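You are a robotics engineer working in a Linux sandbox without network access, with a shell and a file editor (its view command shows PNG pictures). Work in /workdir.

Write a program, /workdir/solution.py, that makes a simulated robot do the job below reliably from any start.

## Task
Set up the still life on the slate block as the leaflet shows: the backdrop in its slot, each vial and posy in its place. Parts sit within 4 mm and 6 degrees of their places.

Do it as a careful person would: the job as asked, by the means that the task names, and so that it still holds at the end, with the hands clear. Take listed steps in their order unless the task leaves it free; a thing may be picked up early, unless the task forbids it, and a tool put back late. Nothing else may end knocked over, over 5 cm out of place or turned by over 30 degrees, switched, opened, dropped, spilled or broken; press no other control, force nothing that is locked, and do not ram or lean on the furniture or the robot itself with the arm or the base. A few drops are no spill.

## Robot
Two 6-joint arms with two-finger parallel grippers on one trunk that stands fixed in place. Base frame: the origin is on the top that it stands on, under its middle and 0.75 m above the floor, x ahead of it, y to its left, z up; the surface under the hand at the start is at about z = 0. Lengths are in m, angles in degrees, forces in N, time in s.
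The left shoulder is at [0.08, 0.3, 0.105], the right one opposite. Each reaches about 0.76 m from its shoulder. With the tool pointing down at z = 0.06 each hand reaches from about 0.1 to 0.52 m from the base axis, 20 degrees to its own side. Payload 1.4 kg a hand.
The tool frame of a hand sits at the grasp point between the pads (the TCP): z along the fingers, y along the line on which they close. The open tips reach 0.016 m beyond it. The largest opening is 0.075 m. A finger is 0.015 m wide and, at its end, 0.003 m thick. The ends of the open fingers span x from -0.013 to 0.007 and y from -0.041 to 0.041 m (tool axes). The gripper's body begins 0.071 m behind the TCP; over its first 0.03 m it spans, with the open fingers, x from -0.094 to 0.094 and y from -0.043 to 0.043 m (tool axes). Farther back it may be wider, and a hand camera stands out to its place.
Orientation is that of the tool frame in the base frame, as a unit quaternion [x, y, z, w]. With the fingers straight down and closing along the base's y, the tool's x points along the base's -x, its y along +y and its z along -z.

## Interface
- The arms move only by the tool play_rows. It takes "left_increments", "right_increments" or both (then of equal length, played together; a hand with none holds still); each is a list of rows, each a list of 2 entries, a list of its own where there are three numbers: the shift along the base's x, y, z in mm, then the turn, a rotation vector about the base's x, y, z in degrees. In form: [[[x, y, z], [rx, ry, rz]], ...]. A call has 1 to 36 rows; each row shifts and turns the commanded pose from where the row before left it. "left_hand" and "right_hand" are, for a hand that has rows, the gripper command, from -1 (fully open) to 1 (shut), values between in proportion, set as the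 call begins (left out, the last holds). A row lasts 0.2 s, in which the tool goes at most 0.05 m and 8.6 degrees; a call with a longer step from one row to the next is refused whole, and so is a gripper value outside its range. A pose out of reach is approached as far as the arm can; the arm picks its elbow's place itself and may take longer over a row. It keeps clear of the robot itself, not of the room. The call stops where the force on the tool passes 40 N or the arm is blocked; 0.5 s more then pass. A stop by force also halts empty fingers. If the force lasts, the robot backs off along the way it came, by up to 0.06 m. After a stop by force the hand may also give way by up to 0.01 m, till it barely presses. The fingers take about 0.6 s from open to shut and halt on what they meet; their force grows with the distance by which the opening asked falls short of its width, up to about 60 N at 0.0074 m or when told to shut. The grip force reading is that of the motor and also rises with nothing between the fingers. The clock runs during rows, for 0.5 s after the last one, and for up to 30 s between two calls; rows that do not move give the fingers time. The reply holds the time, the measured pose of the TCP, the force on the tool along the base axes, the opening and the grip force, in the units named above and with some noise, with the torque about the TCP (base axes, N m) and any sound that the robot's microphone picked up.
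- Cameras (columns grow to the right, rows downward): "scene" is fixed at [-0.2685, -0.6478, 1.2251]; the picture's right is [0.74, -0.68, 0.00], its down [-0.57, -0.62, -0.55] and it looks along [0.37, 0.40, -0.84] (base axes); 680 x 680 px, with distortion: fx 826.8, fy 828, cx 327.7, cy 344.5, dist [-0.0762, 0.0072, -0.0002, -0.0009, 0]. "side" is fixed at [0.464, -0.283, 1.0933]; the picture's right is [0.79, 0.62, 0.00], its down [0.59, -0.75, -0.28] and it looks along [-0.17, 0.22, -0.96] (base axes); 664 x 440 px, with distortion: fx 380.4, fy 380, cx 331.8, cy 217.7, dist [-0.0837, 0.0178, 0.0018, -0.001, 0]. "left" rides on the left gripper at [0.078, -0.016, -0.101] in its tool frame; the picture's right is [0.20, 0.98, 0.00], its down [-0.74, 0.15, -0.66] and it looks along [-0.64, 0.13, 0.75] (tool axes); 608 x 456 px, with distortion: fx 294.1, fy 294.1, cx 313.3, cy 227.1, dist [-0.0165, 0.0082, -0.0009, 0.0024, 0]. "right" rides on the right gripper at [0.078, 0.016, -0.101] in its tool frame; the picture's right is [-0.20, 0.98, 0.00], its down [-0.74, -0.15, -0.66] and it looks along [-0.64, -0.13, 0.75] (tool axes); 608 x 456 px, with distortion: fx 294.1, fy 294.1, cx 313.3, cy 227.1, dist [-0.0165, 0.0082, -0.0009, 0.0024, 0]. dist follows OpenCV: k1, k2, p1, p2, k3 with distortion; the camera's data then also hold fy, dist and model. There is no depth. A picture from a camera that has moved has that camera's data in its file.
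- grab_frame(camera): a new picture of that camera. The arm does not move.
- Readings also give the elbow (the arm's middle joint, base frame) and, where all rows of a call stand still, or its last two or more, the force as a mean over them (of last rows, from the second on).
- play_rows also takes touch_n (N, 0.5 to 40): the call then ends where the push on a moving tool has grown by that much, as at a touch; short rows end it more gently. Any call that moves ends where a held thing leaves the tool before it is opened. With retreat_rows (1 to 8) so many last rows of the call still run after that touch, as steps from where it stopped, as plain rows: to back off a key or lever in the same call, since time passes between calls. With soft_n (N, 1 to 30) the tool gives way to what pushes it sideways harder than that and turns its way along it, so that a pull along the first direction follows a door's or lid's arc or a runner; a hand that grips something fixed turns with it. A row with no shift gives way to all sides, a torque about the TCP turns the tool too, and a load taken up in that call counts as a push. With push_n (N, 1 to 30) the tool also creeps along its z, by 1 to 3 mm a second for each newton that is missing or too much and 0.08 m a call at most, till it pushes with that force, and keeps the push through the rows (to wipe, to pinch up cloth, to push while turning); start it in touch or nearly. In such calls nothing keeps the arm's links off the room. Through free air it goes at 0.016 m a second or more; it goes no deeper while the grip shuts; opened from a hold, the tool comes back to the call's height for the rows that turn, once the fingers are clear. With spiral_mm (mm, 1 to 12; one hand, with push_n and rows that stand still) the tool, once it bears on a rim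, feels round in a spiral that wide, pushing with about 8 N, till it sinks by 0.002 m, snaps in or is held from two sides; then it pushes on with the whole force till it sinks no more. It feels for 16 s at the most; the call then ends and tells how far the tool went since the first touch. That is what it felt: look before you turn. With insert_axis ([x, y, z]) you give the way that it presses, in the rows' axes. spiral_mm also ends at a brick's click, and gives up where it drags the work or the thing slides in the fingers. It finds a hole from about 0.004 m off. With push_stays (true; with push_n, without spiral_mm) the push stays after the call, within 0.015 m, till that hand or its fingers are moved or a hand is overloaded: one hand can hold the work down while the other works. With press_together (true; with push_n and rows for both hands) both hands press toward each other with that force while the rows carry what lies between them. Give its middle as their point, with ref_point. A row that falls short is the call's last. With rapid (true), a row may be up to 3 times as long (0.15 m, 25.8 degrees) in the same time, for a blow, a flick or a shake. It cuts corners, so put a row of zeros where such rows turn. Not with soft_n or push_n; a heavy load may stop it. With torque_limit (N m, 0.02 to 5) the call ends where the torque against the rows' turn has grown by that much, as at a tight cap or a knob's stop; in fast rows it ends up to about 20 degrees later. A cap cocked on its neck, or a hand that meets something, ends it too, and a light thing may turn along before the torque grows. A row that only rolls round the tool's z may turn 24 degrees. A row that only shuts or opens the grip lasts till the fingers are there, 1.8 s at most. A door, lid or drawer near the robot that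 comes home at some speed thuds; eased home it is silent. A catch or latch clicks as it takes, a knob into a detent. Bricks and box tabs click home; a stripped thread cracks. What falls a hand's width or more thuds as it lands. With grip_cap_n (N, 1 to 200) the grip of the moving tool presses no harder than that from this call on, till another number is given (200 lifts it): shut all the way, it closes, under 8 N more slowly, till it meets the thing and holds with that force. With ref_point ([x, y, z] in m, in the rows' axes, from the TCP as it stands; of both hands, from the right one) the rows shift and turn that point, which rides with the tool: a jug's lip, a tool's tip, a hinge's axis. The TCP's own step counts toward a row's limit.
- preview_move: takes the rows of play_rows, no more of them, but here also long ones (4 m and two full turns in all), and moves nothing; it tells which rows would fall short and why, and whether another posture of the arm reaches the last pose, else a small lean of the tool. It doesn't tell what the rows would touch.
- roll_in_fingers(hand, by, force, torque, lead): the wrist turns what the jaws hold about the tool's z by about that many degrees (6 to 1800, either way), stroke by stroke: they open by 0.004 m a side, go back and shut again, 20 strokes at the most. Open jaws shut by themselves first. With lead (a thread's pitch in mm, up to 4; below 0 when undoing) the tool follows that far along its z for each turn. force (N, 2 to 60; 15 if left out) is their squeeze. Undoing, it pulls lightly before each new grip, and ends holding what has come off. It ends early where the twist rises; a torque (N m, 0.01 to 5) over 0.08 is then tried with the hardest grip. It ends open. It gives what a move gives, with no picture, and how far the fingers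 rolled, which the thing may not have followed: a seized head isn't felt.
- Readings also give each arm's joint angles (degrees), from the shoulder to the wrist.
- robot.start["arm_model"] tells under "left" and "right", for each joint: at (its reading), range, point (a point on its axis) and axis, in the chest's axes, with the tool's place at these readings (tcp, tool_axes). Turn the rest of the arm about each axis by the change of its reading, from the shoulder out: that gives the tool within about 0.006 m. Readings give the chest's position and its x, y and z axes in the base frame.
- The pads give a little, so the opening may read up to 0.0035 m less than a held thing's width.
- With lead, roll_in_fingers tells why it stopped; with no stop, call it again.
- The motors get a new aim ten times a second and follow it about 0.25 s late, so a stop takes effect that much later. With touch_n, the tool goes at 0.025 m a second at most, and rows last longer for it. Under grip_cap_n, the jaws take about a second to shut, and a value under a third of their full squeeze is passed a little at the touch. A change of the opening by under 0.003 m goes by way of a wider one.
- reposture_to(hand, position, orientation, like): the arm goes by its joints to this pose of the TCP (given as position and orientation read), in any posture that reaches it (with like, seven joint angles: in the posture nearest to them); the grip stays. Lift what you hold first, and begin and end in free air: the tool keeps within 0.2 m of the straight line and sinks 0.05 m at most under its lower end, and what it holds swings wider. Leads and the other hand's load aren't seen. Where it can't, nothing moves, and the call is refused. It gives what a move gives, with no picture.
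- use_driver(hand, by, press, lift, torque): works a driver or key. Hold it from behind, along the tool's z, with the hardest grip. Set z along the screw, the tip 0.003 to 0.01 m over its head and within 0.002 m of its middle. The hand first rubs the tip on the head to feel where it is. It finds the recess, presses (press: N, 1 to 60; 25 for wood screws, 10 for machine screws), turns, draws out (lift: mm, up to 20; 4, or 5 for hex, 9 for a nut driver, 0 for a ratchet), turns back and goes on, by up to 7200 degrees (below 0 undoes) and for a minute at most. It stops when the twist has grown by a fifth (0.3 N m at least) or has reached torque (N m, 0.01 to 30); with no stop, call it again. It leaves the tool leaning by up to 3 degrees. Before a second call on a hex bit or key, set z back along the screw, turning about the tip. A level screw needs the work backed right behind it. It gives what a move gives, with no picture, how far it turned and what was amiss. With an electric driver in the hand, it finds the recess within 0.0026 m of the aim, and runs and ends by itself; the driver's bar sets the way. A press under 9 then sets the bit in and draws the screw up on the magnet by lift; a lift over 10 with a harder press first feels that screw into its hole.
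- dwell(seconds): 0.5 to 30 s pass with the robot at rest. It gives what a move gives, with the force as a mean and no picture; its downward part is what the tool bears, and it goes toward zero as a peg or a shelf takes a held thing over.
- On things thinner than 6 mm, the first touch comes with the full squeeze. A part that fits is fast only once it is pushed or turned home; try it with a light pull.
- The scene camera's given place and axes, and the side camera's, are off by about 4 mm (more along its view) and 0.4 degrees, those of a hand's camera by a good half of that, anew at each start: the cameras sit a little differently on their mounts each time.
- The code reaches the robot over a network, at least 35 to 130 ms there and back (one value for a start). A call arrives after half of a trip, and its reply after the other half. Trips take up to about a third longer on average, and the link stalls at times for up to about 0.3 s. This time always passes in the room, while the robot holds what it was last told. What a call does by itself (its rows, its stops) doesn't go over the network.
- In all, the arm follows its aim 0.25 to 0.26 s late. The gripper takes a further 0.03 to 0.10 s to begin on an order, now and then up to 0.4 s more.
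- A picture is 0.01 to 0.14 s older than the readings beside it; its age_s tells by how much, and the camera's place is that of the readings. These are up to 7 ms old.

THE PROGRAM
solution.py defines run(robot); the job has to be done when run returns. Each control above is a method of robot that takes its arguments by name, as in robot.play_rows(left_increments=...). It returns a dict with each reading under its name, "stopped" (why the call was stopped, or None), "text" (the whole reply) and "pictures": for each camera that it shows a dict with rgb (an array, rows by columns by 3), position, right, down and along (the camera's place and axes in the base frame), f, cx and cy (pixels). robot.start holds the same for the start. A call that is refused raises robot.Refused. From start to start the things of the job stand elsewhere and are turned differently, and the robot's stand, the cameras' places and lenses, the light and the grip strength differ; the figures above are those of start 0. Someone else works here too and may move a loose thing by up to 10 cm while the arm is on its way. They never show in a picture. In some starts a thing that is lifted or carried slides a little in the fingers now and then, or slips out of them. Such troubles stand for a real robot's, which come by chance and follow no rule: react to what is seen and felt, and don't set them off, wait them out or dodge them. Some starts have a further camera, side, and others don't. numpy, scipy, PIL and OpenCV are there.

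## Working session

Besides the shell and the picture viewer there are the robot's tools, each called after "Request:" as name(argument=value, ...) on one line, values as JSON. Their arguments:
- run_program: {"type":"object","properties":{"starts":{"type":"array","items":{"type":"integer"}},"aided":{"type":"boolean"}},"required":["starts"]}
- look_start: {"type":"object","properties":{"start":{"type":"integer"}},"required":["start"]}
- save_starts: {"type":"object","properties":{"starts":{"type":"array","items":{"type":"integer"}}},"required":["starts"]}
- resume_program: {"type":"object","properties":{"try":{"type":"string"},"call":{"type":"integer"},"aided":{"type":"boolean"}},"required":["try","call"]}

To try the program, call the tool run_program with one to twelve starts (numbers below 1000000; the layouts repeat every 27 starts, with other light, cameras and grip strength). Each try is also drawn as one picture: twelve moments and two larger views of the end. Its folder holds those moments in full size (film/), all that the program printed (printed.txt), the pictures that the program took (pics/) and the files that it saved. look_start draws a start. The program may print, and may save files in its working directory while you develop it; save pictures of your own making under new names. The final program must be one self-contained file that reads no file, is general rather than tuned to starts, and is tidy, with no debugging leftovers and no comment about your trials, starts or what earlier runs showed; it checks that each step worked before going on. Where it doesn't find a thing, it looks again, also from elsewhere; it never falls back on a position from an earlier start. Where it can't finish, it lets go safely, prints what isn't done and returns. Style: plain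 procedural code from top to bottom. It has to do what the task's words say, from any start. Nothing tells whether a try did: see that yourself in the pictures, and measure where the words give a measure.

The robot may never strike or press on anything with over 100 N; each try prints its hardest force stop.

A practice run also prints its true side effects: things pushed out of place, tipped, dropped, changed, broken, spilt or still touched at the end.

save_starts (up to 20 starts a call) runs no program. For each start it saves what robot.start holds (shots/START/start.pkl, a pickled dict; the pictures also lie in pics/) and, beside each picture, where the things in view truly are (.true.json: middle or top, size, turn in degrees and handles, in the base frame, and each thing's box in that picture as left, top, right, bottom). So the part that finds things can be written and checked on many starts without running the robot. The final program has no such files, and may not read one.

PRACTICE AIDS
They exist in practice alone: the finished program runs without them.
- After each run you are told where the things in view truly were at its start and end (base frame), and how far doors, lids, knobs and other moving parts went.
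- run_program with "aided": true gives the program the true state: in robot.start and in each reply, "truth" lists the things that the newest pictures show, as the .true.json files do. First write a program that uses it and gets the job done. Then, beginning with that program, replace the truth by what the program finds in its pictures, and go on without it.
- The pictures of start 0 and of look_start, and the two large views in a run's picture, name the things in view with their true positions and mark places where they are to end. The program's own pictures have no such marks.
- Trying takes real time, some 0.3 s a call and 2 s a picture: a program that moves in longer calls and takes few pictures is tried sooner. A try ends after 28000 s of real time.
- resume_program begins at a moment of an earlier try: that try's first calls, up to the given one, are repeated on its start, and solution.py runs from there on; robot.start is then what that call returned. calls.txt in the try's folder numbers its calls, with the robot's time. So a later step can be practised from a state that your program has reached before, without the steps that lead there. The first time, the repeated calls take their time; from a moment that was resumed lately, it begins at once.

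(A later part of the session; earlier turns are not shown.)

```bash
cd /workdir && cat src/a_kin.py src/b_cam.py src/c_room.py
```

```text
import itertools

import cv2
import numpy as np
from scipy.linalg import block_diag
from scipy.spatial.transform import Rotation

# ---------------------------------------------------------------- frames

UP = np.array([0.0, 0.0, 1.0])
RANDOM = np.random.default_rng(0)


def unit(v):
    v = np.asarray(v, float)
    return v / (np.linalg.norm(v, axis=-1, keepdims=True) + 1e-12)


def turn(vector):
    return Rotation.from_rotvec(vector).as_matrix()


def turn_vector(matrix):
    return Rotation.from_matrix(matrix).as_rotvec()


def frame(rotation=np.eye(3), position=(0, 0, 0)):
    rotation, position = np.asarray(rotation, float), np.asarray(position, float)
    out = np.zeros(np.broadcast_shapes(rotation.shape[:-2], position.shape[:-1]) + (4, 4))
    out[..., :3, :3], out[..., :3, 3], out[..., 3, 3] = rotation, position, 1
    return out


def flat_frame(x, y, yaw, z=0.0):
    return frame(about(2, yaw), (x, y, z))


def inverse(pose):
    back = np.swapaxes(pose[..., :3, :3], -1, -2)
    return frame(back, -(back @ pose[..., :3, 3:])[..., 0])


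def apply(pose, points):
    return np.asarray(points, float) @ pose[:3, :3].T + pose[:3, 3]


def shifted(pose, offset):
    return frame(pose[..., :3, :3], pose[..., :3, 3] + offset)


def nudge(six):
    """The pose for a shift and a rotation vector (..., 6)."""
    six = np.asarray(six, float)
    return frame(turn(six[..., 3:]), six[..., :3])


def six_of(pose):
    return np.concatenate([pose[..., :3, 3], turn_vector(pose[..., :3, :3])], -1)


def adjoint(pose):
    """Takes a small shift and turn from the pose's own axes to those that it is given in."""
    rotation = pose[:3, :3]
    return np.block([[rotation, np.cross(pose[:3, 3], rotation.T).T], [np.zeros((3, 3)), rotation]])


def about(axis, angle):
    """Rotation matrices about a coordinate axis, for any array of angles."""
    angle = np.asarray(angle, float)
    i, j = (axis + 1) % 3, (axis + 2) % 3
    out = np.zeros(angle.shape + (3, 3))
    out[..., axis, axis] = 1
    out[..., i, i] = out[..., j, j] = np.cos(angle)
    out[..., j, i] = np.sin(angle)
    out[..., i, j] = -out[..., j, i]
    return out


def yaw_of(vector):
    return np.arctan2(vector[1], vector[0])


def wrap(angle):
    return (angle + np.pi) % (2 * np.pi) - np.pi


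# ---------------------------------------------------------------- arm kinematics

HANDS = ("left", "right")
OTHER = {"left": "right", "right": "left"}
FOOT = {"left": np.array([0.06, 0.3, 0.0]), "right": np.array([0.06, -0.3, 0.0])}
JOINT_AXIS = (2, 1, 1, 1, 2, 0)
LINK = np.array([[0.02, 0, 0.105], [0, 0, 0.264], [0.245, 0, 0.06], [0.074, 0, 0], [0, 0, 0], [0.1663, 0, -0.044]])
TOOL_AXES = np.array([[0, 0, 1.0], [0, 1, 0], [-1, 0, 0]])
JOINT_LOW = np.radians([-146, -88, -88, -88, -84, -118])
JOINT_HIGH = np.radians([146, 118, 85, 88, 84, 118])
JOINT_LEVER = np.array([0.45, 0.45, 0.4, 0.3, 0.25, 0.18])
PARKED = {hand: np.radians([0, -35, 8, 70, 0, 0]) for hand in HANDS}
LOOKOUT = np.radians([0, -25, -5, 80, 0, 0])

# How each arm's foot and joints are off from their readings, as far as the pictures have shown it.
STAND = {hand: np.eye(4) for hand in HANDS}
JOINT_OFFSET = {hand: np.zeros(6) for hand in HANDS}


def chain(hand, q):
    """Each link's rotation and origin, and the tool's pose, for joint angles q (..., 6)."""
    q = np.asarray(q, float)
    rotation, point = STAND[hand][:3, :3], apply(STAND[hand], FOOT[hand]) + np.zeros(q.shape[:-1] + (3,))
    rotations, points = [], []
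    for k in range(6):
        rotation = rotation @ about(JOINT_AXIS[k], q[..., k])
        rotations.append(rotation)
        points.append(point)
        point = point + rotation @ LINK[k]
    return rotations, points, frame(rotation @ TOOL_AXES, point)


def tool_pose(hand, q):
    return chain(hand, q)[2]


def joints_for(hand, pose):
    """Joint angles for tool poses (..., 4, 4) and the room left to the nearest limit (below 0: out of reach)."""
    pose = inverse(STAND[hand]) @ pose
    flange = pose[..., :3, :3] @ TOOL_AXES.T
    wrist = pose[..., :3, 3] - flange @ LINK[5] - FOOT[hand]
    q1 = np.arctan2(wrist[..., 1], wrist[..., 0])
    local = about(2, -q1) @ flange
    pitch = np.arctan2(-local[..., 2, 0], local[..., 0, 0])
    q5 = np.arcsin(np.clip(local[..., 1, 0], -1, 1))
    q6 = np.arctan2(-local[..., 1, 2], local[..., 1, 1])
    out = np.hypot(wrist[..., 0], wrist[..., 1]) - LINK[0, 0] - LINK[3, 0] * np.cos(pitch)
    high = wrist[..., 2] - LINK[0, 2] + LINK[3, 0] * np.sin(pitch)
    upper, fore = LINK[1, 2], np.linalg.norm(LINK[2])
    cosine = (out ** 2 + high ** 2 - upper ** 2 - fore ** 2) / (2 * upper * fore)
    bend = np.arccos(np.clip(cosine, -1, 1))
    q2 = np.arctan2(out, high) - np.arctan2(fore * np.sin(bend), upper + fore * np.cos(bend))
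    q3 = bend - np.arctan2(LINK[2, 0], LINK[2, 2])
    q = np.stack([q1, q2, q3, wrap(pitch - q2 - q3), q5, q6], -1)
    low, high = JOINT_LOW + np.maximum(JOINT_OFFSET[hand], 0), JOINT_HIGH + np.minimum(JOINT_OFFSET[hand], 0)
    room = np.minimum(np.minimum(q - low, high - q).min(-1), (bend - 0.3) / 3)
    return q, room
from a_kin import *
# ---------------------------------------------------------------- cameras

MOUNT = {"left": nudge([0.0782, -0.0162, -0.101, -0.5996, -0.4877, 1.3039]),
         "right": nudge([0.0782, 0.0162, -0.101, -0.515, -0.6322, 1.69])}
VIEW_NUMBERS = itertools.count()


def make_view(name, picture):
    axes = np.array([picture["right"], picture["down"], picture["along"]], float).T
    return {"name": name, "number": next(VIEW_NUMBERS), "rgb": np.array(picture["rgb"], np.uint8),
            "f": np.array([picture["f"], picture.get("fy", picture["f"])], float),
            "c": np.array([picture["cx"], picture["cy"]], float),
            "dist": np.array(picture.get("dist", np.zeros(5)), float),
            "read": frame(turn(turn_vector(axes)), picture["position"]),
            "pose": frame(turn(turn_vector(axes)), picture["position"])}


def pixels(view, local):
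    """Pixels of points given in the camera's frame; far outside the picture for what it cannot see."""
    depth = np.maximum(local[..., 2], 1e-6)
    x, y = np.clip(local[..., 0] / depth, -20, 20), np.clip(local[..., 1] / depth, -20, 20)
    k1, k2, p1, p2, k3 = view["dist"].tolist()
    (fx, fy), (cx, cy) = view["f"].tolist(), view["c"].tolist()
    r2 = np.minimum(x * x + y * y, 2.5)
    gain = 1 + r2 * (k1 + r2 * (k2 + r2 * k3)) + 2 * (p1 * y + p2 * x)
    return np.stack([(x * gain + p2 * r2) * fx + cx, (y * gain + p1 * r2) * fy + cy], -1)


def project(view, points):
    return pixels(view, apply(inverse(view["pose"]), points))


def rays(view, uv):
    """Unit rays through pixels, in the camera's frame."""
    matrix = np.array([[view["f"][0], 0, view["c"][0]], [0, view["f"][1], view["c"][1]], [0, 0, 1]])
    flat = cv2.undistortPoints(np.asarray(uv, float).reshape(-1, 1, 2), matrix, view["dist"])[:, 0]
    return unit(np.c_[flat, np.ones(len(flat))])


def on_level(view, uv, z):
    way = rays(view, uv) @ view["pose"][:3, :3].T
    eye = view["pose"][:3, 3]
    return eye + way * ((z - eye[2]) / np.minimum(way[:, 2:], -1e-3))


def sample(image, uv):
    """Bilinear samples of an image at pixels (..., 2); zero outside."""
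    flat = np.asarray(uv, np.float32).reshape(-1, 2)
    grid = np.zeros((-(-max(len(flat), 1) // 512) * 512, 2), np.float32)
    grid[:len(flat)] = flat
    out = cv2.remap(image, grid.reshape(-1, 512, 2), None, cv2.INTER_LINEAR)
    return out.reshape((-1,) + image.shape[2:])[:len(flat)].reshape(np.shape(uv)[:-1] + image.shape[2:])
from a_kin import *
from b_cam import *
# ---------------------------------------------------------------- the parts and their places

BLOCK_HALF = np.array([0.11, 0.043])
BLOCK_TOP, BLOCK_FLOOR = 0.03, 0.008
HOLE_PITCH, HOLE_Y, HOLE_RADIUS = 0.065, -0.018, 0.01012
SLOT_Y, SLOT_HALF = 0.031, np.array([0.0908, 0.0018])
BOARD_HALF, BOARD_HEIGHT, BOARD_THICK = 0.09, 0.22, 0.003
VIAL_RADIUS, BORE_RADIUS = 0.01, 0.0073
VIAL_HEIGHT = {"blue": 0.072, "orange": 0.088, "green": 0.056}
STEM_RADIUS, POSY_RESTING, POSY_SLOPE = 0.0055, 0.014, 0.085
TABLE_HALF = np.array([0.6, 0.4])

# The leaflet, seen with the backdrop behind: from the left, yellow in blue, teal in orange, pink in green.
COLUMN = {"blue": -1, "orange": 0, "green": 1, "yellow": -1, "teal": 0, "pink": 1}
VIALS, POSIES = ("blue", "orange", "green"), ("yellow", "teal", "pink")
VIAL_OF = dict(zip(POSIES, VIALS))
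THINGS = ("block", "board") + VIALS + POSIES


def kind_of(name):
    return "vial" if name in VIALS else "posy" if name in POSIES else name


def place_of(name, block):
    """Where a part's frame (at its foot, z along it) is to end."""
    if name == "board":
        return block @ frame(position=(0, SLOT_Y, BLOCK_FLOOR))
    return block @ frame(position=(COLUMN[name] * HOLE_PITCH, HOLE_Y, BLOCK_FLOOR + 0.003 * (name in POSIES)))


def holder_of(board):
    return flat_frame(*board[:2, 3], yaw_of(board[:3, 0]))


def mouth_height(name):
    return BLOCK_FLOOR + VIAL_HEIGHT[VIAL_OF[name]] if name in POSIES else BLOCK_TOP


def lying(pose, height, back, slope=0.0):
    """The frame of a long part that lies along a level pose's x, with its foot so far back."""
    return pose @ frame(about(1, np.pi / 2 - slope), (0, 0, height)) @ frame(position=(0, 0, -back))


def on_table(table, points, margin=0.0):
    return (abs(apply(inverse(table), points)[..., :2]) < TABLE_HALF - margin).all(-1)


# ---------------------------------------------------------------- room for the arm

FINGER_BALLS = 0.001 * np.array([(x, y, z, r) for z, y, r, row in (
    (13, 1.5, 3.5, (0,)), (6, 2, 3.5, (1, -5)), (-2, 2.5, 4, (1, -5, -11)), (-11, 3.5, 5, (0, -10, -20)),
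    (-21, 6.5, 7.5, (-2, -15, -28)), (-34, 10, 10.5, (-5, -22, -40)), (-50, 12, 13, (-7, -30, -55)),
    (-61, 12, 13, (-60, -81)), (-72, 11, 13, (-8, -44, -80))) for x in row])
PALM_BALLS = 0.001 * np.array(
    [(x, y, -78, 13) for x in (-8, -26, -44, -62, -80) for y in (-31, 31)]
    + [(x, y, -78, 13) for x in (-8, -80) for y in (-10, 10)]
    + [(-76, y, -100, 17) for y in (-9, 9)] + [(-12, y, -92, 12) for y in (-26, 0, 26)]
    + [(-44, 0, z, 31) for z in (-100, -122, -144, -166)]
    + [(x, 0, -118, 14) for x in (0, 20, 40, 60)])
ARM_BALLS = ((2, [(0, 0, 0, 0.055)] + [(x, 0, 0.06, 0.036) for x in (0.04, 0.08, 0.12, 0.16, 0.2)]),
             (3, [(0, 0, 0, 0.044), (0.03, 0, 0.01, 0.036), (0.072, 0, 0.055, 0.035), (0.072, 0, 0.08, 0.036)]))


def slab(pose, centre, half, rounding=0.0):
    """An obstacle: a box grown by a radius."""
    pose = pose @ frame(position=centre)
    span = np.abs(pose[:3, :3]) @ half + rounding
    return pose[:3, :3], pose[:3, 3], np.asarray(half, float), rounding, span


def rod(a, b, radius):
    along = unit(np.subtract(b, a))
    side = unit(np.cross(along, [0.36, 0.8, 0.48]))
    pose = frame(np.array([side, np.cross(along, side), along]).T, np.add(a, b) / 2)
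    return slab(pose, (0, 0, 0), (0, 0, np.linalg.norm(np.subtract(b, a)) / 2), radius)


def solids(name, pose):
    kind = kind_of(name)
    if kind == "vial":
        return [slab(pose, (0, 0, VIAL_HEIGHT[name] / 2), (0.004, 0.004, VIAL_HEIGHT[name] / 2 - 0.005), 0.006)]
    if kind == "posy":
        return [slab(pose, (0, 0, 0.075), (0, 0, 0.07), 0.008), slab(pose, (0, 0, 0.175), (0, 0, 0.02), 0.027)]
    if kind == "leaflet":
        return [slab(pose @ frame(about(0, -0.505), (0, -0.023, 0.1325)), (0, 0.02, 0), (0.21, 0.02, 0.151), 0.004),
                slab(pose, (0, 0.05, 0.07), (0.21, 0.047, 0.07), 0.004)]
    if kind == "table":
        return [slab(pose, (0, 0.91, 1), (2, 0.5, 1.5)), slab(pose, (1.25, 0, 1), (0.5, 2, 1.5)),
                slab(pose, (-1.18, 0, 0), (0.5, 0.5, 0.28))]
    centre, half = {"unseen": ((1, 0, 0), (1, 2, 0.24)),
                    "block": ((0, 0, 0.015), (0.11, 0.043, 0.015)), "board": ((0, 0, 0.11), (0.09, 0.002, 0.11)),
                    "holder": ((0, 0, 0.013), (0.04, 0.03, 0.013)), "rest": ((0, 0, 0.007), (0.012, 0.1, 0.0075))}[kind]
    return [slab(pose, centre, half)]


def part_balls(name):
    """Balls that cover a carried part, in its own frame."""
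    if name in VIALS:
        return np.array([(0, 0, z, 0.011) for z in np.linspace(0.009, VIAL_HEIGHT[name] - 0.009, 6)])
    if name in POSIES:
        return np.array([(0, 0, z, 0.007) for z in np.arange(0.005, 0.135, 0.012)]
                        + [(0, 0, z, 0.023) for z in (0.155, 0.173, 0.191)])
    return np.array([(x, 0, z, 0.004) for x in np.linspace(-0.087, 0.087, 11) for z in np.linspace(0.003, 0.217, 12)
                     if abs(x) > 0.08 or z < 0.01 or z > 0.21 or abs(abs(x) - 0.035) < 0.005])


def body_solids(hand, other_q):
    """The trunk, both arms' feet and the other arm."""
    rotations, points, tool = chain(OTHER[hand], other_q)
    return [rod((0, 0, 0), (0, 0, 0.06), 0.057), rod((-0.01, 0, 0.11), (-0.161, 0, 0.544), 0.03),
            rod((-0.161, 0, 0.56), (-0.113, 0, 0.669), 0.08),
            *[slab(np.eye(4), foot, (0.037, 0.1, 0.066), 0.005) for foot in FOOT.values()],
            rod(FOOT[hand], FOOT[hand] + [0, 0, 0.1], 0.06), rod(points[0], points[1], 0.06),
            rod(points[1], points[2], 0.056), rod(points[2] + rotations[2] @ [0.03, 0, 0.06], points[3], 0.046),
            rod(points[4], points[4] + rotations[3] @ [0, 0, 0.08], 0.04),
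            rod(points[3], apply(tool, (-0.044, 0, -0.1)), 0.046),
            slab(tool, (-0.044, 0, -0.07), (0.046, 0.06, 0.03), 0.004),
            slab(tool, (-0.02, 0, -0.014), (0.024, 0.045, 0.028), 0.004),
            rod(apply(tool, (0, 0, -0.12)), apply(tool, (0.083, 0, -0.107)), 0.034)]


def arm_balls(hand, q, width, load):
    rotations, points, tool = chain(hand, q)
    finger = FINGER_BALLS + [0, width / 2, 0, 0]
    camera = np.r_[apply(MOUNT[hand], (0, 0, -0.007)), 0.02]
    balls = np.vstack([finger, finger * [1, -1, 1, 1], PALM_BALLS, camera, load])
    centres = [balls[:, :3] @ np.swapaxes(tool[:, :3, :3], 1, 2) + tool[:, None, :3, 3]]
    radii = [balls[:, 3]]
    for k, link in ARM_BALLS:
        link = np.array(link)
        centres.append(link[:, :3] @ np.swapaxes(rotations[k], 1, 2) + points[k][:, None])
        radii.append(link[:, 3])
    return np.concatenate(centres, 1), np.concatenate(radii), len(balls), points


def gap_to_rod(centres, a, b):
    along, offset = (b - a)[:, None], centres - a[:, None]
    share = np.clip((offset * along).sum(-1) / (along * along).sum(-1), 0, 1)
    return np.linalg.norm(offset - share[..., None] * along, axis=-1)


def clearance(hand, q, obstacles, width, load=np.zeros((0, 4)), limit=0.04):
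    """For each posture, the least gap between the arm with its load and the room, up to a limit."""
    q = np.atleast_2d(q)
    if len(q) > 500:
        return np.concatenate([clearance(hand, some, obstacles, width, load, limit) for some in np.array_split(q, 2)])
    centres, radii, in_hand, points = arm_balls(hand, q, width, load)
    gaps = np.minimum(centres[..., 2] - radii + 0.008 * (radii < 0.0036), limit)
    some = np.r_[0:in_hand - len(load):3, in_hand - len(load) - 1:in_hand]
    own = (gap_to_rod(centres[:, some], points[1], points[2]) - radii[some] - 0.045).min(1)
    some = np.r_[in_hand - len(load) - 1:in_hand]
    own = np.minimum(own, (gap_to_rod(centres[:, some], centres[:, in_hand + 1], points[3]) - radii[some] - 0.035).min(1))
    own = np.minimum(own, np.einsum("ni,ni->n", points[4] - points[0], unit((points[1] - points[0]) @ STAND[hand][:3, :3] * [1, 1, 0])) - 0.05)
    flat, flat_gaps = centres.reshape(-1, 3), gaps.reshape(-1)
    x, y, z = np.ascontiguousarray(flat.T, np.float32)
    reach = np.tile(radii + limit, len(centres)).astype(np.float32)
    for rotation, centre, half, rounding, span in obstacles:
        (cx, cy, cz), (sx, sy, sz) = centre.tolist(), span.tolist()
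        near = np.flatnonzero(np.maximum(np.maximum(abs(x - cx) - sx, abs(y - cy) - sy), abs(z - cz) - sz) < reach)
        if len(near):
            beyond = np.maximum(np.abs((flat[near] - centre) @ rotation) - half, 0)
            gap = np.sqrt(np.einsum("ij,ij->i", beyond, beyond)) - rounding - reach[near] + limit
            flat_gaps[near] = np.minimum(flat_gaps[near], gap)
    return np.minimum(flat_gaps.reshape(gaps.shape).min(1), own)
```

```bash
cd /workdir && cat src/d_see.py
```

```text
from c_room import *
# ---------------------------------------------------------------- what the pictures show

# Colour classes as (hue, half range, least saturation), and contrasts as weights on log red, green and blue.
HUES = {"blue": (221, 20, 0.3), "green": (108, 28, 0.33), "orange": (19, 8, 0.55), "teal": (172, 20, 0.35),
        "pink": (346, 13, 0.42), "yellow": (42, 9, 0.66), "straw": (36, 12, 0.44), "wood": (31, 7, 0.44)}
CONTRASTS = {"dark": (-1, -1, -1), "light": (1.4, 1.4, 1.4), "pale": (-8, 0, 8), "warm": (3.3, 0, -3.3),
             "paper": (-1, 0, 5), "bluer": (-3.3, 0, 3.3), "greener": (-6, 6, 0), "redder": (5, -5, 0),
             "any": (-8, 0, 8)}
EDGE_DOUBT = {"block": 0.15, "board": 0.4, "vial": 0.25, "posy": 0.45}
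GLASS = {"blue": "bluer", "green": "greener", "orange": "redder"}
FINGER_HULL = 0.001 * np.array([(3, 0, 16), (-3, 0, 16), (3, 3, 16), (-3, 3, 16), (4, 0, -60), (4, 24, -42),
                                (4, 24, -85), (-60, 0, -40), (-92, 0, -50), (-92, 24, -85)])
RECENT_MAPS = {}


def feature(rgb, key):
    """A colour class (0 to 1) or a contrast (about 1 across a clear edge) of colours (n, m, 3)."""
    if key in CONTRASTS:
        return np.log(rgb + 12) @ np.array(CONTRASTS[key], np.float32)
    hue, spread, least = HUES[key]
    hsv = cv2.cvtColor(rgb.astype(np.float32) / 255, cv2.COLOR_RGB2HSV)
    return (np.clip((spread - abs((hsv[..., 0] - hue + 180) % 360 - 180)) / 4 + 0.5, 0, 1)
            * np.clip((hsv[..., 1] - least) / 0.12 + 0.5, 0, 1) * np.clip(hsv[..., 2] / 0.08 - 1, 0, 1))


def smoothed(view):
    return cv2.GaussianBlur(view["rgb"].astype(np.float32), (0, 0), 0.7)


def feature_map(view, key):
    tag = view["number"], key
    RECENT_MAPS[tag] = RECENT_MAPS.pop(tag) if tag in RECENT_MAPS else feature(smoothed(view), key)
    if len(RECENT_MAPS) > 36:
        del RECENT_MAPS[next(iter(RECENT_MAPS))]
    return RECENT_MAPS[tag]


def corners(x, y, z):
    return np.array([(a, b, c) for a in x for b in y for c in z], float)


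def mask_robot(view, joints, widths, mount):
    """Marks the pixels that the robot does not cover."""
    hidden = np.zeros(view["rgb"].shape[:2], np.uint8)
    balls = [np.c_[np.linspace(a, b, count), np.full(count, radius)] for a, b, radius, count in (
        ((0, 0, 0.02), (0, 0, 0.06), 0.05, 2), ((-0.01, 0, 0.11), (-0.161, 0, 0.544), 0.018, 30),
        ((-0.161, 0, 0.544), (-0.161, 0, 0.7), 0.02, 8), ((-0.113, -0.025, 0.669), (-0.113, 0.025, 0.669), 0.05, 2))]
    for hand in HANDS:
        if hand == view["name"]:
            half = widths[hand] / 2
            finger = FINGER_HULL + [0, half, 0]
            for hull in (finger, finger * [1, -1, 1], corners((-0.09, 0.004), (-0.043, 0.043), (-0.1, -0.066)),
                         corners((-0.02, 0.004), (-half, 0.04 - half), (-0.07, -0.058))):
                outline = pixels(view, apply(inverse(mount), hull)).astype(np.int32)
                cv2.fillConvexPoly(hidden, cv2.convexHull(outline), 1)
        else:
            centres, radii, _, points = arm_balls(hand, joints[hand][None], widths[hand], np.zeros((0, 4)))
            balls += [np.c_[centres[0], radii], np.c_[np.linspace(points[1][0], points[2][0], 9), np.full(9, 0.042)],
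                      [np.r_[FOOT[hand] + [0, 0, 0.05], 0.05]]]
    balls = np.vstack(balls)
    local = apply(inverse(view["pose"]), balls[:, :3])
    for uv, point, radius in zip(pixels(view, local), local, balls[:, 3]):
        if point[2] > 0.5 * np.linalg.norm(point):
            size = view["f"][0] * (radius + 0.006) * np.linalg.norm(point) / point[2] ** 2
            cv2.circle(hidden, (int(uv[0]), int(uv[1])), int(size), 1, -1)
    hidden[[0, -1]], hidden[:, [0, -1]] = 1, 1
    view["free"] = 1 - cv2.dilate(hidden, np.ones((5, 5), np.uint8))


# An outline is a list of strokes: points, outward normals, tangents, how deep the inside is, and its feature.

def stroke(a, b, normal, count, key, depth=1.0):
    share = (np.arange(count)[:, None] + 0.5) / count
    return (np.array(a) * (1 - share) + np.array(b) * share, np.tile(np.array(normal, float), (count, 1)),
            np.tile(unit(np.subtract(b, a)), (count, 1)), depth, key)


def ring(centre, radius, count, key):
    angle = np.arange(count) * 2 * np.pi / count
    normal = np.c_[np.cos(angle), np.sin(angle), 0 * angle]
    return centre + radius * normal, normal, np.cross(UP, normal), radius, key


def rectangle(centre, u, v, counts, key):
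    centre, u, v = np.array(centre), np.array(u), np.array(v)
    return [stroke(centre + s * b - a, centre + s * b + a, s * unit(b), count, key, np.linalg.norm(b))
            for a, b, count in ((u, v, counts[0]), (v, u, counts[1])) for s in (-1, 1)]


def flanks(radius, low, high, count, key):
    """Both sides of a round thing that is seen from along -y."""
    return [stroke((s * radius, 0, low), (s * radius, 0, high), (s, 0, 0), count, key, radius) for s in (-1, 1)]


def cap(z, way, key, half=0.003, count=1, y=0.0):
    return stroke((-half, y, z), (half, y, z), (0, 0, way), count, key)


def hole_rings(count):
    return [ring(np.array([k * HOLE_PITCH, HOLE_Y, BLOCK_TOP]), HOLE_RADIUS, count, "dark") for k in (-1, 0, 1)]


def rough_outline(name):
    kind = kind_of(name)
    if kind == "vial":
        return flanks(0.009, 0.003, VIAL_HEIGHT[name] - 0.006, 4, name) + [
            cap(-0.002, -1, name), cap(VIAL_HEIGHT[name], 1, name)]
    if kind == "posy":
        return flanks(0.017, 0.15, 0.195, 4, name) + flanks(0.005, 0.0, 0.12, 6, "straw") + [
            cap(0, -1, "straw"), cap(0.2, 1, name, 0.008, 2)]
    if kind == "block":
        return (rectangle((0, 0, BLOCK_TOP), (BLOCK_HALF[0], 0, 0), (0, BLOCK_HALF[1], 0), (5, 2), "pale") + hole_rings(4)
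                + rectangle((0, SLOT_Y, BLOCK_TOP), (SLOT_HALF[0], 0, 0), (0, SLOT_HALF[1], 0), (5, 1), "dark")[:1])
    if kind == "board":
        return rectangle((0, 0, BOARD_HEIGHT / 2), (BOARD_HALF, 0, 0), (0, 0, BOARD_HEIGHT / 2), (6, 6), "pale")[1:] + [
            stroke((s * 0.05, 0, 0), (s * 0.09, 0, 0), (0, 0, -1), 1, "pale") for s in (-1, 1)] + [
            stroke((-0.04, s * 0.032, 0.003), (0.04, s * 0.032, 0.003), (0, s * 0.8, -0.6), 3, "wood") for s in (-1, 1)]
    if kind == "leaflet":
        return rectangle((0, -0.023, 0.1325), (0.21, 0, 0), (0, 0.0735, 0.1325), (8, 6), "paper")
    if kind == "table":
        return rectangle((0, 0, 0), (TABLE_HALF[0] - 0.008, 0, 0), (0, TABLE_HALF[1] - 0.008, 0), (18, 10), "light")
    return rectangle((0, 0, 0.012), (0.013, 0, 0), (0, 0.1, 0), (1, 6), "wood")


def facing(poses, eye):
    """The turn about a round thing's own axis that has it seen from along -y."""
    local = np.einsum("...ij,...i->...j", poses[..., :3, :3], eye - poses[..., :3, 3])
    return about(2, np.arctan2(local[..., 0], -local[..., 1]))


def fine_outline(name, pose, view):
    eye = view["pose"][:3, 3]
    local = apply(inverse(pose), eye)
    pixel = np.linalg.norm(local) / view["f"][0]
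    strokes = []
    if name == "block":
        slot = max(SLOT_HALF[1], 1.1 * pixel / max(unit(local[1:])[1], 0.3))
        strokes = hole_rings(24) + rectangle((0, SLOT_Y, BLOCK_TOP), (SLOT_HALF[0], 0, 0), (0, slot, 0), (24, 2), "dark")
        for points, normal, tangent, depth, _ in rectangle(
                (0, 0, BLOCK_TOP), (BLOCK_HALF[0], 0, 0), (0, BLOCK_HALF[1], 0), (24, 12), ""):
            side_seen = unit(local - points.mean(0)) @ normal[0]
            if side_seen < -0.01:
                strokes.append((points, normal, tangent, depth, "dark"))
            elif side_seen > 0.5 * np.linalg.norm(local):
                strokes += [(points, normal, tangent, depth, "any"), (points * [1, 1, 0], 0 * normal - UP, tangent, depth, "dark")]
        return strokes
    if name == "board":
        near = np.array([0, np.sign(local[1]) * BOARD_THICK / 2, 0])
        for points, normal, tangent, depth, key in rectangle(
                (0, 0, BOARD_HEIGHT / 2), (BOARD_HALF, 0, 0), (0, 0, BOARD_HEIGHT / 2), (40, 40), "any"):
            rim_seen = unit(local - points.mean(0)) @ normal[0]
            if rim_seen * BOARD_THICK > 1.5 * pixel and pose[2, :3] @ normal[0] > 0.7:
                strokes += [(points - near, normal, tangent, depth, "light"), (points + near, normal, tangent, depth, "dark")]
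            else:
                strokes.append((points - near * np.sign(rim_seen), normal, tangent, depth, key))
        return strokes
    if name in VIALS:
        top = np.array([0, 0, VIAL_HEIGHT[name]])
        steep = unit(local - top)[2]
        for points, normal, tangent, depth, key in (ring(top, BORE_RADIUS, 24, "dark"), ring(top, VIAL_RADIUS, 24, "light")):
            wide = (VIAL_RADIUS - BORE_RADIUS) * steep > 2.5 * pixel * np.hypot(normal[:, 1], steep * normal[:, 0]) + 0.0005
            strokes.append((points[wide], normal[wide], tangent[wide], depth, key))
        round_parts = [(VIAL_RADIUS, 0.004, top[2] - 0.004, 16, GLASS[name])]
        points, normal, tangent, depth, key = ring(np.zeros(3), VIAL_RADIUS, 24, GLASS[name])
        front = normal[:, 1] * np.sign(local[2]) < -0.45
        strokes.append((points[front], normal[front] - UP, tangent[front], depth, key))
    else:
        round_parts = [(0.005, 0.018, 0.09, 20, "warm"), (0.0058, 0.007, 0.014, 3, "warm"), (0.0058, 0.094, 0.115, 8, "warm")]
        steep = unit(local)[2]
        strokes.append(cap(0, -1, "warm", 0.003, 5, -0.004 * np.sign(steep)))
    away = np.hypot(local[0], local[1])
    for radius, low, high, count, key in round_parts:
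        if away > 3 * radius:
            strokes += [(points * [np.sqrt(1 - (radius / away) ** 2), 1, 1] - [0, radius ** 2 / away, 0], *rest)
                        for points, *rest in flanks(radius, low, high, count, key)]
    spin = facing(pose, eye).T
    return [(points @ spin, normal @ spin, tangent @ spin, depth, key) for points, normal, tangent, depth, key in strokes]


def match(views, name, poses, gap):
    """How well each pose's outline parts the thing's colour from its surroundings, and how much of it is in view."""
    strokes = rough_outline(name)
    count = sum(len(s[0]) for s in strokes)
    total, seen = np.zeros(len(poses)), np.zeros(len(poses))
    for view in views:
        rotation = poses[:, :3, :3]
        if name in COLUMN:
            rotation = rotation @ facing(poses, view["pose"][:3, 3])
        rotation = (np.swapaxes(rotation, 1, 2) @ view["pose"][:3, :3]).astype(np.float32)
        origin = apply(inverse(view["pose"]), poses[:, None, :3, 3]).astype(np.float32)
        for points, normal, _, depth, key in strokes:
            probes = np.vstack([points - normal * min(gap, depth), points + normal * gap]).astype(np.float32)
            uv = pixels(view, probes @ rotation + origin).reshape(len(poses), 2, -1, 2)
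            value, free = sample(feature_map(view, key), uv), sample(view["free"], uv)
            free = free[:, 0] * free[:, 1]
            total += (np.clip(value[:, 0] - value[:, 1], -0.5, 1) * free).sum(1)
            seen += free.sum(1)
    return total / (seen + 0.6 * count), seen / count


def search(views, name, poses, spread, hinge=np.eye(4), gap=0.012):
    """The pose that matches best, starting from these and varying them about the hinge in ever finer steps."""
    score = np.concatenate([match(views, name, poses[k:k + 4000], gap)[0] for k in range(0, len(poses), 4000)])
    for keep in (60, 20, 6, 2, 1):
        poses = poses[np.argsort(-score)[:keep]]
        steps = RANDOM.uniform(-1, 1, (max(60, 600 // len(poses)), 6)) @ spread.T
        steps[0] = 0
        trials = poses[:, None] @ (hinge @ nudge(steps) @ inverse(hinge))
        gap, spread = max(0.7 * gap, 0.004), 0.55 * spread
        score = match(views, name, trials.reshape(-1, 4, 4), gap)[0].reshape(len(poses), -1)
        poses, score = trials[np.arange(len(poses)), score.argmax(1)], score.max(1)
    return poses[0], score[0]


def level_poses(places, yaws, z=0.0):
    places = np.c_[places[:, :2], np.full(len(places), z)]
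    return frame(about(2, np.radians(yaws))[None], places[:, None]).reshape(-1, 4, 4)


def grid(x, y, step):
    return np.stack(np.meshgrid(np.arange(*x, step), np.arange(*y, step), [0.0]), -1).reshape(-1, 3)


def coloured_places(views, key, table, z, count):
    """The spots at this height over the table that most look like the colour."""
    places = apply(table, grid((-0.59, 0.59), (-0.39, 0.39), 0.006)) + z * UP
    total, seen = 0.0, 0.5
    for view in views:
        uv = project(view, places)
        free = sample(view["free"], uv)
        total, seen = total + sample(feature_map(view, key), uv) * free, seen + free
    return places[np.argsort(-total / seen)[:count]]


def find_table(views):
    poses = level_poses(grid((0.0, 0.5), (-0.4, 0.4), 0.02), np.arange(-150, -29, 2.5))
    feet = np.einsum("nij,nki->nkj", poses[:, :2, :2], np.array([[0.06, 0.3], [0.06, -0.3], [0, 0]]) - poses[:, None, :2, 3])
    poses = poses[(abs(feet) < TABLE_HALF).all((1, 2))]
    return search(views, "table", poses, np.diag([0.015, 0.015, 0, 0, 0, 0.025]), gap=0.025)


def find_anywhere(views, name, table):
    """The best match for a thing as it stands or lies anywhere on the table."""
    if name == "leaflet":
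        poses = table @ level_poses(grid((-0.45, 0.45), (-0.1, 0.33), 0.02), np.arange(-30, 31, 5))
        return search(views, name, poses, np.diag([0.015, 0.015, 0, 0, 0, 0.06]), gap=0.025)
    if name == "block":
        places = apply(table, grid((-0.55, 0.55), (-0.35, 0.35), 0.012)) + BLOCK_TOP * UP
        total, seen = 0.0, 0.5
        for view in views:
            uv = project(view, places)
            free = sample(view["free"], uv) > 0
            slate = sample(feature_map(view, "pale"), uv) + 0.3 * sample(feature_map(view, "dark"), uv)
            if free.any():
                total, seen = total + np.clip(slate - np.median(slate[free]), 0, 1.5) * free, seen + free
        places = places[np.argsort(-total / seen)[:900]]
        return search(views, name, level_poses(places, np.arange(0, 360, 8)), np.diag([0.008, 0.008, 0, 0, 0, 0.08]))
    if name == "board":
        places = coloured_places(views, "wood", table, 0.015, 700)
        places = np.unique(np.round((places[:, None] + grid((-0.03, 0.04), (-0.03, 0.04), 0.01)).reshape(-1, 3) / 0.012), axis=0)
        return search(views, name, level_poses(places * 0.012, np.arange(0, 180, 7.5), 0.006), np.diag([0.008, 0.008, 0, 0.01, 0, 0.08]), gap=0.015)
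    if name == "rest":
        poses = level_poses(coloured_places(views, "wood", table, 0.014, 600), np.arange(0, 180, 5))
        return search(views, name, poses, np.diag([0.005, 0.008, 0, 0, 0, 0.05]))
    if name in VIALS:
        poses = level_poses(coloured_places(views, name, table, VIAL_HEIGHT[name] / 2, 400), [0])
        return search(views, name, poses, np.diag([0.005, 0.005, 0, 0, 0, 0]))
    poses = lying(level_poses(coloured_places(views, name, table, 0.022, 120), np.arange(0, 360, 3)), 0.02, 0.175)
    return search(views, name, poses, np.diag([0, 0.005, 0.008, 0.04, 0, 0]), frame(position=(0, 0, 0.12)))


def candidates(views, name, table):
    return [(find_anywhere(views, name, table)[0], None)]


def in_sight(eye, points, blockers):
    """Which points no obstacle hides from the eye."""
    clear = np.ones(np.broadcast_shapes(np.shape(eye), np.shape(points))[:-1], bool)
    for rotation, centre, half, rounding, _ in blockers:
        start, way = (eye - centre) @ rotation, (points - eye) @ rotation + 1e-12
        a, b = (-half - rounding - 0.002 - start) / way, (half + rounding + 0.002 - start) / way
        enter, leave = np.minimum(a, b).max(-1), np.maximum(a, b).min(-1)
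        clear &= (enter > leave) | (enter > 0.995) | (leave < 0)
    return clear


def trace(view, to_camera, strokes, reach):
    """For each point of an outline, the nearest fitting edge in the picture: its pixel, its normal, seen, found."""
    points, normal, tangent = (np.vstack([s[k] for s in strokes]) for k in range(3))
    weights = np.vstack([np.tile(CONTRASTS[s[4]], (len(s[0]), 1)) for s in strokes])
    uv = pixels(view, apply(to_camera, points))
    along = unit(pixels(view, apply(to_camera, points + 1e-4 * tangent)) - uv)
    across = np.c_[-along[:, 1], along[:, 0]]
    across *= np.where(((pixels(view, apply(to_camera, points + 1e-4 * normal)) - uv) * across).sum(1) < 0, -1, 1)[:, None]
    steps = np.arange(-reach - 1.5, reach + 1.6, 0.5)
    line = uv[:, None] + across[:, None] * steps[:, None]
    rgb = sample(smoothed(view), [line + k * along[:, None] for k in (-1, 0, 1)]).mean(0)
    slope = np.linalg.norm(rgb[:, 2:] - rgb[:, :-2], axis=2)
    before, here, after = slope[:, 1:-3], slope[:, 2:-2], slope[:, 3:-1]
    tone = np.einsum("nsc,nc->ns", np.log(rgb + 12), weights)
    contrast = np.clip(tone[:, :-6] - tone[:, 6:], 0.4 * np.concatenate([[s[4] == "any"] * len(s[0]) for s in strokes])[:, None], 1)
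    merit = ((here >= before) & (here > after) & (here > 5) & (contrast > 0.15)) * contrast * np.minimum(here / 14, 1)
    merit = merit * np.exp(-(steps[3:-3] / reach) ** 2)
    pick = (np.arange(len(uv)), merit.argmax(1))
    offset = steps[3:-3][pick[1]] + 0.25 * (before - after)[pick] / np.minimum((before - 2 * here + after)[pick], -1e-6)
    seen = sample(view["free"], line).min(1) > 0
    return points, uv + across * offset[:, None], across, seen, seen & (merit[pick] > 0)


def fit(view, name, pose, spread, blockers, start):
    """Fits a thing's outline to the edges in a view, within the spread about its expected pose; each stroke may be a little off."""
    x, prior = six_of(inverse(pose) @ start), np.linalg.inv(spread)
    to_camera = inverse(view["pose"]) @ pose
    for reach in (6, 3, 2, 2):
        now = pose @ nudge(x)
        strokes = fine_outline(name, now, view)
        points, uv, across, seen, found = trace(view, to_camera @ nudge(x), strokes, reach)
        seen &= in_sight(view["pose"][:3, 3], apply(now, points), blockers)
        member = np.repeat(np.eye(len(strokes)), [len(s[0]) for s in strokes], 0)
        points, uv, across, member = (values[found & seen] for values in (points, uv, across, member))
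        varied = to_camera @ nudge(x + 1e-6 * np.eye(7, 6))
        misses = ((pixels(view, points @ np.swapaxes(varied[:, :3, :3], 1, 2) + varied[:, None, :3, 3]) - uv) * across).sum(-1)
        miss, slopes = misses[6], (misses[:6] - misses[6]).T / 1e-6
        for softness in (0.6, 0.4, 0.3, 0.25, 0.25):
            shared = member * (6 / (1 + (miss / (softness * reach)) ** 2))[:, None]
            weight = np.diag(shared.sum(1)) - shared / (shared.sum(0) + EDGE_DOUBT[kind_of(name)] ** -2) @ shared.T
            information = slopes.T @ weight @ slopes
            step = np.linalg.solve(information + prior, slopes.T @ weight @ miss + prior @ x)
            x, miss = x - step, miss - slopes @ step
    hits, own = int((abs(miss) < 0.7 + EDGE_DOUBT[kind_of(name)]).sum()), block_diag(turn(x[3:]), turn(x[3:] / 2))
    return {"pose": pose @ nudge(x), "hits": hits, "visible": int(seen.sum()), "share": hits / max(seen.sum(), 1),
            "information": own.T @ information @ own,
            "rest": own.T @ np.linalg.solve(information + 0.1 * prior, slopes.T @ weight @ miss)}
```

```bash
cd /workdir && cat src/e_plan.py
```

```text
from c_room import *
# ---------------------------------------------------------------- grips and ways

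OPENING = {"board": 0.026, "vial": 0.042, "posy": 0.032}
LETTING_GO = {"board": 0.02, "vial": 0.034, "posy": 0.024}
THICKNESS = {"board": BOARD_THICK, "vial": 2 * VIAL_RADIUS, "posy": 2 * STEM_RADIUS}
ROOMY, TIGHT, HOVER = 0.014, 0.003, 0.01
NO_LOAD = np.zeros((0, 4))


def obstacles_for(job, hand, without=()):
    return body_solids(hand, job["q"][OTHER[hand]]) + [
        solid for name, pose in job["world"].items() if name not in without for solid in solids(name, pose)]


def gap_to_part(name, grips, balls):
    centres = balls[:, :3] @ np.swapaxes(grips[..., :3, :3], -1, -2) + grips[..., None, :3, 3]
    return np.min([(np.linalg.norm(np.maximum(abs(centres - centre) - half, 0), axis=-1) - rounding - balls[:, 3]).min(-1)
                   for _, centre, half, rounding, _ in solids(name, np.eye(4))], 0)


def exits_of(name, grips):
    """For each grip, three shifts in the part's frame that free the open fingers, and which of them are of use."""
    back = -grips[:, :3, 2]
    ways = np.stack([back, UP + 0 * back, unit(back * [1, 1, 0] + [1e-6, 0, 0])], 1)
    lengths = np.arange(0.02, 0.125, 0.01)
    moved = shifted(grips[:, None, None], ways[:, :, None] * lengths[:, None])
    free = gap_to_part(name, moved, FINGER_BALLS) > 0.014
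    unhindered = np.minimum(gap_to_part(name, moved, PALM_BALLS),
                            gap_to_part(name, moved, FINGER_BALLS + [0, OPENING[kind_of(name)] / 2, 0, 0])) > 0
    usable = (free & np.logical_and.accumulate(unhindered, -1)).any(-1)
    return ways * lengths[free.argmax(-1)][..., None], usable


def grips_of(name):
    """The tool's poses in a part's frame that hold it, and how much less each is liked."""
    kind = kind_of(name)
    if kind == "board":
        options = [(x, z, lean, 0, 0.01 * abs(x)) for x in (-0.08, -0.06, -0.03, 0, 0.03, 0.06, 0.08)
                   for z in (0.06, 0.1, 0.14, 0.17, 0.19, 0.21) for lean in range(-110, 111, 10)]
    elif kind == "vial":
        top = VIAL_HEIGHT[name]
        options = [(0, z, lean, 0, 0.03 * z + 0.003 * (abs(lean) < 20)) for z in (top - 0.012, max(0.038, top - 0.034))
                   for lean in (-90, -75, -60, -45, -30, -15, 0, 15, 30, 45, 60)]
    else:
        options = [(0, z, lean, back, 0.03 * (0.104 - z) + 0.3 * back) for z in (0.06, 0.08, 0.104) for back in (0, 0.007)
                   for lean in (-120, -95, -80, -68, -58, -50, -42, 45, 55, 64, 72, 82, 100, 125)]
    x, z, lean, back, dislike = np.array(options).T
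    grips = frame(about(1, -np.radians(lean)) @ np.diag([-1.0, 1, -1]), np.c_[x, 0 * x, z])
    grips = grips @ frame(position=np.c_[0.003 * (kind == "vial") + 0 * x, 0 * x, -back])
    camera = [0.083, 0, -0.107, 0.018]
    fingers = FINGER_BALLS + [0, THICKNESS[kind] / 2, 0, 0]
    usable = (gap_to_part(name, grips, np.vstack([PALM_BALLS, camera])) > 0.003) & (gap_to_part(name, grips, fingers) > -0.007)
    return grips[usable], dislike[usable]


def ways_in(name, grips):
    """The ways by which a held part can enter its place: poses relative to the seated part, the deepest first."""
    if name not in POSIES:
        return [(frame(position=np.outer((0, BLOCK_TOP - BLOCK_FLOOR + HOVER), UP))[:, None], 0.0)]
    full = VIAL_HEIGHT[VIAL_OF[name]] - 0.003
    deep = np.clip(grips[:, 2, 3] - 0.026, 0.03, full)
    ways = []
    for depth, lean, dislike in ((deep, 0, 0), (0.034, 0, 0.002), (0.034, -10, 0.004), (0.034, 10, 0.004)):
        depths = np.array([depth + 0 * deep, 0.014 + 0 * deep, -HOVER + 0 * deep])
        leans = np.radians([0.3 * lean, lean, lean])[:, None]
        ways.append((frame(about(1, leans), full * UP) @ frame(position=-depths[..., None] * UP), dislike))
    return ways


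def rate(job, hand, name, pose, grips, placing=False, extra=()):
    """For each grip, the most room that the hand has at a part's pose and on its way to and from there."""
    obstacles = obstacles_for(job, hand, [name]) + list(extra)
    width = (LETTING_GO if placing else OPENING)[kind_of(name)]
    spins = pose @ frame(about(2, np.radians(np.arange(0, 360, 180 if name == "board" else 6))))
    spins = spins[abs(spins[:, 2, 1]) < 0.45]
    exits, usable = exits_of(name, grips)
    best = [{"score": -1.0}] * len(grips)
    for steps, dislike in ways_in(name, grips) if placing else [(np.eye(4)[None, None], 0.0)]:
        parts = np.broadcast_to(spins[None, :, None] @ steps[:, None], (len(steps), len(spins), len(grips), 4, 4))
        if not placing:
            parts = np.concatenate([parts, shifted(parts, 0.028 * UP)])
        q, room = joints_for(hand, parts @ grips)
        wanted = np.array([choice["score"] for choice in best]) < ROOMY - dislike
        spin, grip = np.nonzero((room.min(0) > 0) & wanted)
        if not len(grip):
            continue
        score = room_score(hand, q[:, spin, grip], room[:, spin, grip], obstacles, width)
        spin, grip, score = spin[score > 0], grip[score > 0], score[score > 0]
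        if not len(grip):
            continue
        away = parts[0, spin, grip][:, None] @ shifted(grips[grip, None], exits[grip] * np.reshape((0.5, 1), (2, 1, 1, 1)))
        scores = room_score(hand, *joints_for(hand, away), obstacles, width)
        scores = np.where(usable[grip], np.minimum(scores, score[:, None]), -1) - [0, 0.001, 0.001]
        scores -= dislike + 0.01 * abs(spins[spin, 2, 1:2]) + 0.001 * (q[0, spin, grip, 4:5] ** 2)
        for g in np.unique(grip):
            k = np.flatnonzero(grip == g)[scores[grip == g].max(1).argmax()]
            if scores[k].max() > best[g]["score"]:
                best[g] = {"score": scores[k].max(), "hand": hand, "grip": grips[g], "parts": parts[:, spin[k], g],
                           "away": away[1, k, scores[k].argmax()]}
    return best


def room_score(hand, q, room, obstacles, width):
    """The least of the gaps and of the joints' room (0.2 m a radian) along the first axis; little gain once roomy."""
    gaps = np.zeros(room.shape)
    if (room > 0).any():
        gaps[room > 0] = clearance(hand, q[room > 0], obstacles, width, limit=0.03)
    least = np.minimum(gaps, 0.2 * room + TIGHT * (room > 0)).min(0)
    return np.minimum(least, 0.016 + 0.2 * least)


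def scores_of(choices):
    return np.array([choice["score"] for choice in choices])


def resting_pose(name, x, y, yaw):
    if name in POSIES:
        return lying(flat_frame(x, y, yaw), POSY_RESTING, 0.105, POSY_SLOPE)
    return flat_frame(x, y, yaw)


def free_spots(job, name, count):
    """Poses on the table where a part can be put down to be taken anew, the roomiest first."""
    poses = np.array([resting_pose(name, *spot) for spot in RANDOM.uniform((0.08, -0.6, -np.pi), (0.52, 0.3, np.pi), (8 * count, 3))])
    centres = part_balls(name)[:, :3] @ np.swapaxes(poses[:, :3, :3], 1, 2) + poses[:, None, :3, 3]
    things = [rod(foot, foot + 0.1 * UP, 0.1) for foot in (FOOT["left"], FOOT["right"], 0 * UP)] + [
        solid for other, pose in job["world"].items() if other != name for solid in solids(other, pose)]
    gaps = np.min([np.linalg.norm(np.maximum(abs((centres - centre) @ rotation) - half, 0), axis=-1).min(1) - rounding
                   for rotation, centre, half, rounding, _ in things], 0)
    gaps[~on_table(job["world"]["table"], centres, 0.07).all(1)] = 0
    order = np.argsort(-np.minimum(gaps, 0.06), kind="stable")
    return poses[order[gaps[order] > 0.03][:count]]


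def plan_transfer(job, name):
    """How to take a part, and where to put it down first if that grip cannot bring it to its place."""
    grips, dislike = grips_of(name)
    dislike = np.tile(dislike, 2)
    goal = place_of(name, job["world"]["block"])
    picks = [choice for hand in HANDS for choice in rate(job, hand, name, job["world"][name], grips)]
    taking = scores_of(picks) - dislike * 0.5
    placing = np.concatenate([scores_of(rate(job, hand, name, goal, grips, True)) for hand in HANDS]) - dislike
    direct = np.minimum(taking, placing)
    score, pick, spot = direct.max(), picks[direct.argmax()], None
    hope = min(taking.max(), placing.max(), ROOMY)
    if score < 0.7 * hope and name == "board":
        score, pick = hope, picks[taking.argmax()]
    elif score < 0.7 * hope:
        useful = (np.maximum(taking, placing) > max(score, 0.4 * hope)).reshape(2, -1)
        for pose in free_spots(job, name, 150):
            between = np.full(useful.shape, -1.0)
            for k, hand in enumerate(HANDS):
                if useful[k].any():
                    between[k, useful[k]] = scores_of(rate(job, hand, name, pose, grips[useful[k]]))
            first, second = np.minimum(taking, between.ravel()), np.minimum(placing, between.ravel())
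            if min(first.max(), second.max()) > score + 0.001:
                score, pick, spot = min(first.max(), second.max()), picks[first.argmax()], pose
            if score > 0.85 * hope:
                break
    return score, pick, spot


def next_part(job, names):
    """Which of these parts to set first, so that the tightest of them has the most room."""
    block, room = job["world"]["block"], {}
    for name in names:
        grips = grips_of(name)[0]
        others = [other for other in names if other != name]
        room[name] = max(scores_of(rate(job, hand, name, job["world"][name], grips)).max() for hand in HANDS)
        for count in range(len(others), -1, -1):
            for earlier in itertools.combinations(others, count):
                extra = [solid for other in earlier for solid in solids(other, place_of(other, block))]
                best = room.get((name, frozenset(others)), -1)
                for hand in HANDS[::-1]:
                    if best < ROOMY:
                        best = max(best, scores_of(rate(job, hand, name, place_of(name, block), grips, True, extra)).max())
                room[name, frozenset(earlier)] = best
    return max(itertools.permutations(names), key=lambda order: sorted(
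        np.minimum([room[order[0]]] + [room[name, frozenset(order[:k])] for k, name in enumerate(order)], ROOMY)))[0]


def plan_handover(job, giver, name, grip):
    """A pose in the air where the other hand can take the board, if possible by a grip that suits its place."""
    taker = OTHER[giver]
    grips, dislike = grips_of(name)
    parked = dict(job, q=PARKED)
    placing = scores_of(rate(parked, taker, name, place_of(name, job["world"]["block"]), grips, True)) - dislike
    own = scores_of(rate(parked, giver, name, place_of(name, job["world"]["block"]), grips, True)) - dislike
    if placing.max() < 0.6 * min(own.max(), ROOMY):
        placing = ROOMY - dislike
    grips, placing = np.concatenate([grips, flat_frame(0, 0, np.pi) @ grips]), np.tile(placing, 2)
    apart = np.linalg.norm(grips[:, :3, 3] - grip[:3, 3], axis=1) > 0.08
    useful = apart & (placing > 0.5 * min(placing[apart].max(), ROOMY))
    grips, placing = grips[useful], placing[useful]
    exits, usable = exits_of(name, grips)
    count, best = 60000, {"score": 0.0}
    which, way = RANDOM.integers(len(grips), size=count), RANDOM.integers(3, size=count)
    yaw, lean, tilt = RANDOM.uniform(-1, 1, (3, count)) * [[np.pi], [0.9], [0.5]]
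    poses = frame(about(2, yaw) @ about(0, lean) @ about(1, tilt), RANDOM.uniform((0.15, -0.25, 0.18), (0.5, 0.25, 0.5), (count, 3)))
    poses = poses @ frame(position=-UP * BOARD_HEIGHT / 2)
    giver_exits, giver_usable = exits_of(name, grip[None])
    leave = giver_exits[0, giver_usable[0].argmax()]
    q_giver, room_giver = joints_for(giver, poses @ shifted(grip, np.outer((0, 1), leave))[:, None])
    q_taker, room_taker = joints_for(taker, poses @ np.stack([grips[which], shifted(grips[which], exits[which, way])]))
    promise = np.minimum(0.1 * np.minimum(room_giver, room_taker).min(0), placing[which]) * usable[which, way]
    promise *= 1 - 0.15 * np.hypot(lean, tilt)
    for k in np.argsort(-promise * RANDOM.uniform(0.6, 1, count))[:400]:
        if promise[k] > best["score"]:
            there = dict(job, q={giver: q_giver[0, k], taker: q_taker[0, k]})
            gap = min(clearance(giver, q_giver[:, k], obstacles_for(there, giver, [name]), OPENING[name]).min(),
                      clearance(taker, q_taker[:, k], obstacles_for(there, taker, [name]), OPENING[name]).min(),
                      clearance(giver, q_giver[0, k], obstacles_for(parked, giver, [name]), 0, load_of(name, grip))[0])
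            if min(0.6 * gap, promise[k]) > best["score"]:
                best = {"score": min(0.6 * gap, promise[k]), "hand": taker, "grip": grips[which[k]], "parts": poses[k][None],
                        "away": poses[k] @ shifted(grips[which[k]], exits[which[k], way[k]]), "leave": leave}
    return best


def load_of(name, grip):
    balls = part_balls(name)
    return np.c_[apply(inverse(grip), balls[:, :3]), balls[:, 3]]


def between(a, b, step):
    return np.linspace(a, b, int(np.linalg.norm((b - a) * JOINT_LEVER) / step) + 2)


def find_way(hand, start, goal, obstacles, width, load):
    """Postures between which the arm moves clear of everything: two random trees, then short cuts."""
    ends = np.array([start, goal])
    at_ends = clearance(hand, ends, obstacles, width, load)

    def reached(a, b):
        line = between(a, b, 0.008)
        needed = (at_ends - 0.002 + 0.12 * np.linalg.norm((line[:, None] - ends) * JOINT_LEVER, axis=2)).min(1)
        bad = np.flatnonzero(clearance(hand, line, obstacles, width, load) < np.minimum(needed, margin))
        return (b, True) if not len(bad) else (line[max(bad[0] - 2, 0)], False)

    trees = [[[start]], [[goal]]]
    for attempt in range(2400):
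        margin = 0.028 if attempt < 800 else 0.012
        grown, other = trees[attempt % 2], trees[1 - attempt % 2]
        aim = grown[RANDOM.integers(len(grown))][-1] + RANDOM.normal(size=6) * RANDOM.choice((0.1, 0.3, 0.8)) * (attempt > 0)
        aim = np.clip(aim, JOINT_LOW + 0.06, JOINT_HIGH - 0.06) if attempt else start
        for tree in (grown, other):
            nearest = tree[np.linalg.norm((np.array([way[-1] for way in tree]) - aim) * JOINT_LEVER, axis=1).argmin()]
            aim, met = reached(nearest[-1], aim)
            tree.append(nearest + [aim])
        if met:
            break
    else:
        return None
    way = trees[0][-1] + trees[1][-1][-2::-1]
    for _ in range(2):
        points = [start] + [q for a, b in zip(way, way[1:]) for q in between(a, b, 0.1)[1:]]
        way, k = [start], 0
        while k < len(points) - 1:
            k = next((j for j in range(len(points) - 1, k + 1, -1) if reached(points[k], points[j])[1]), k + 1)
            way.append(points[k])
    return way
```

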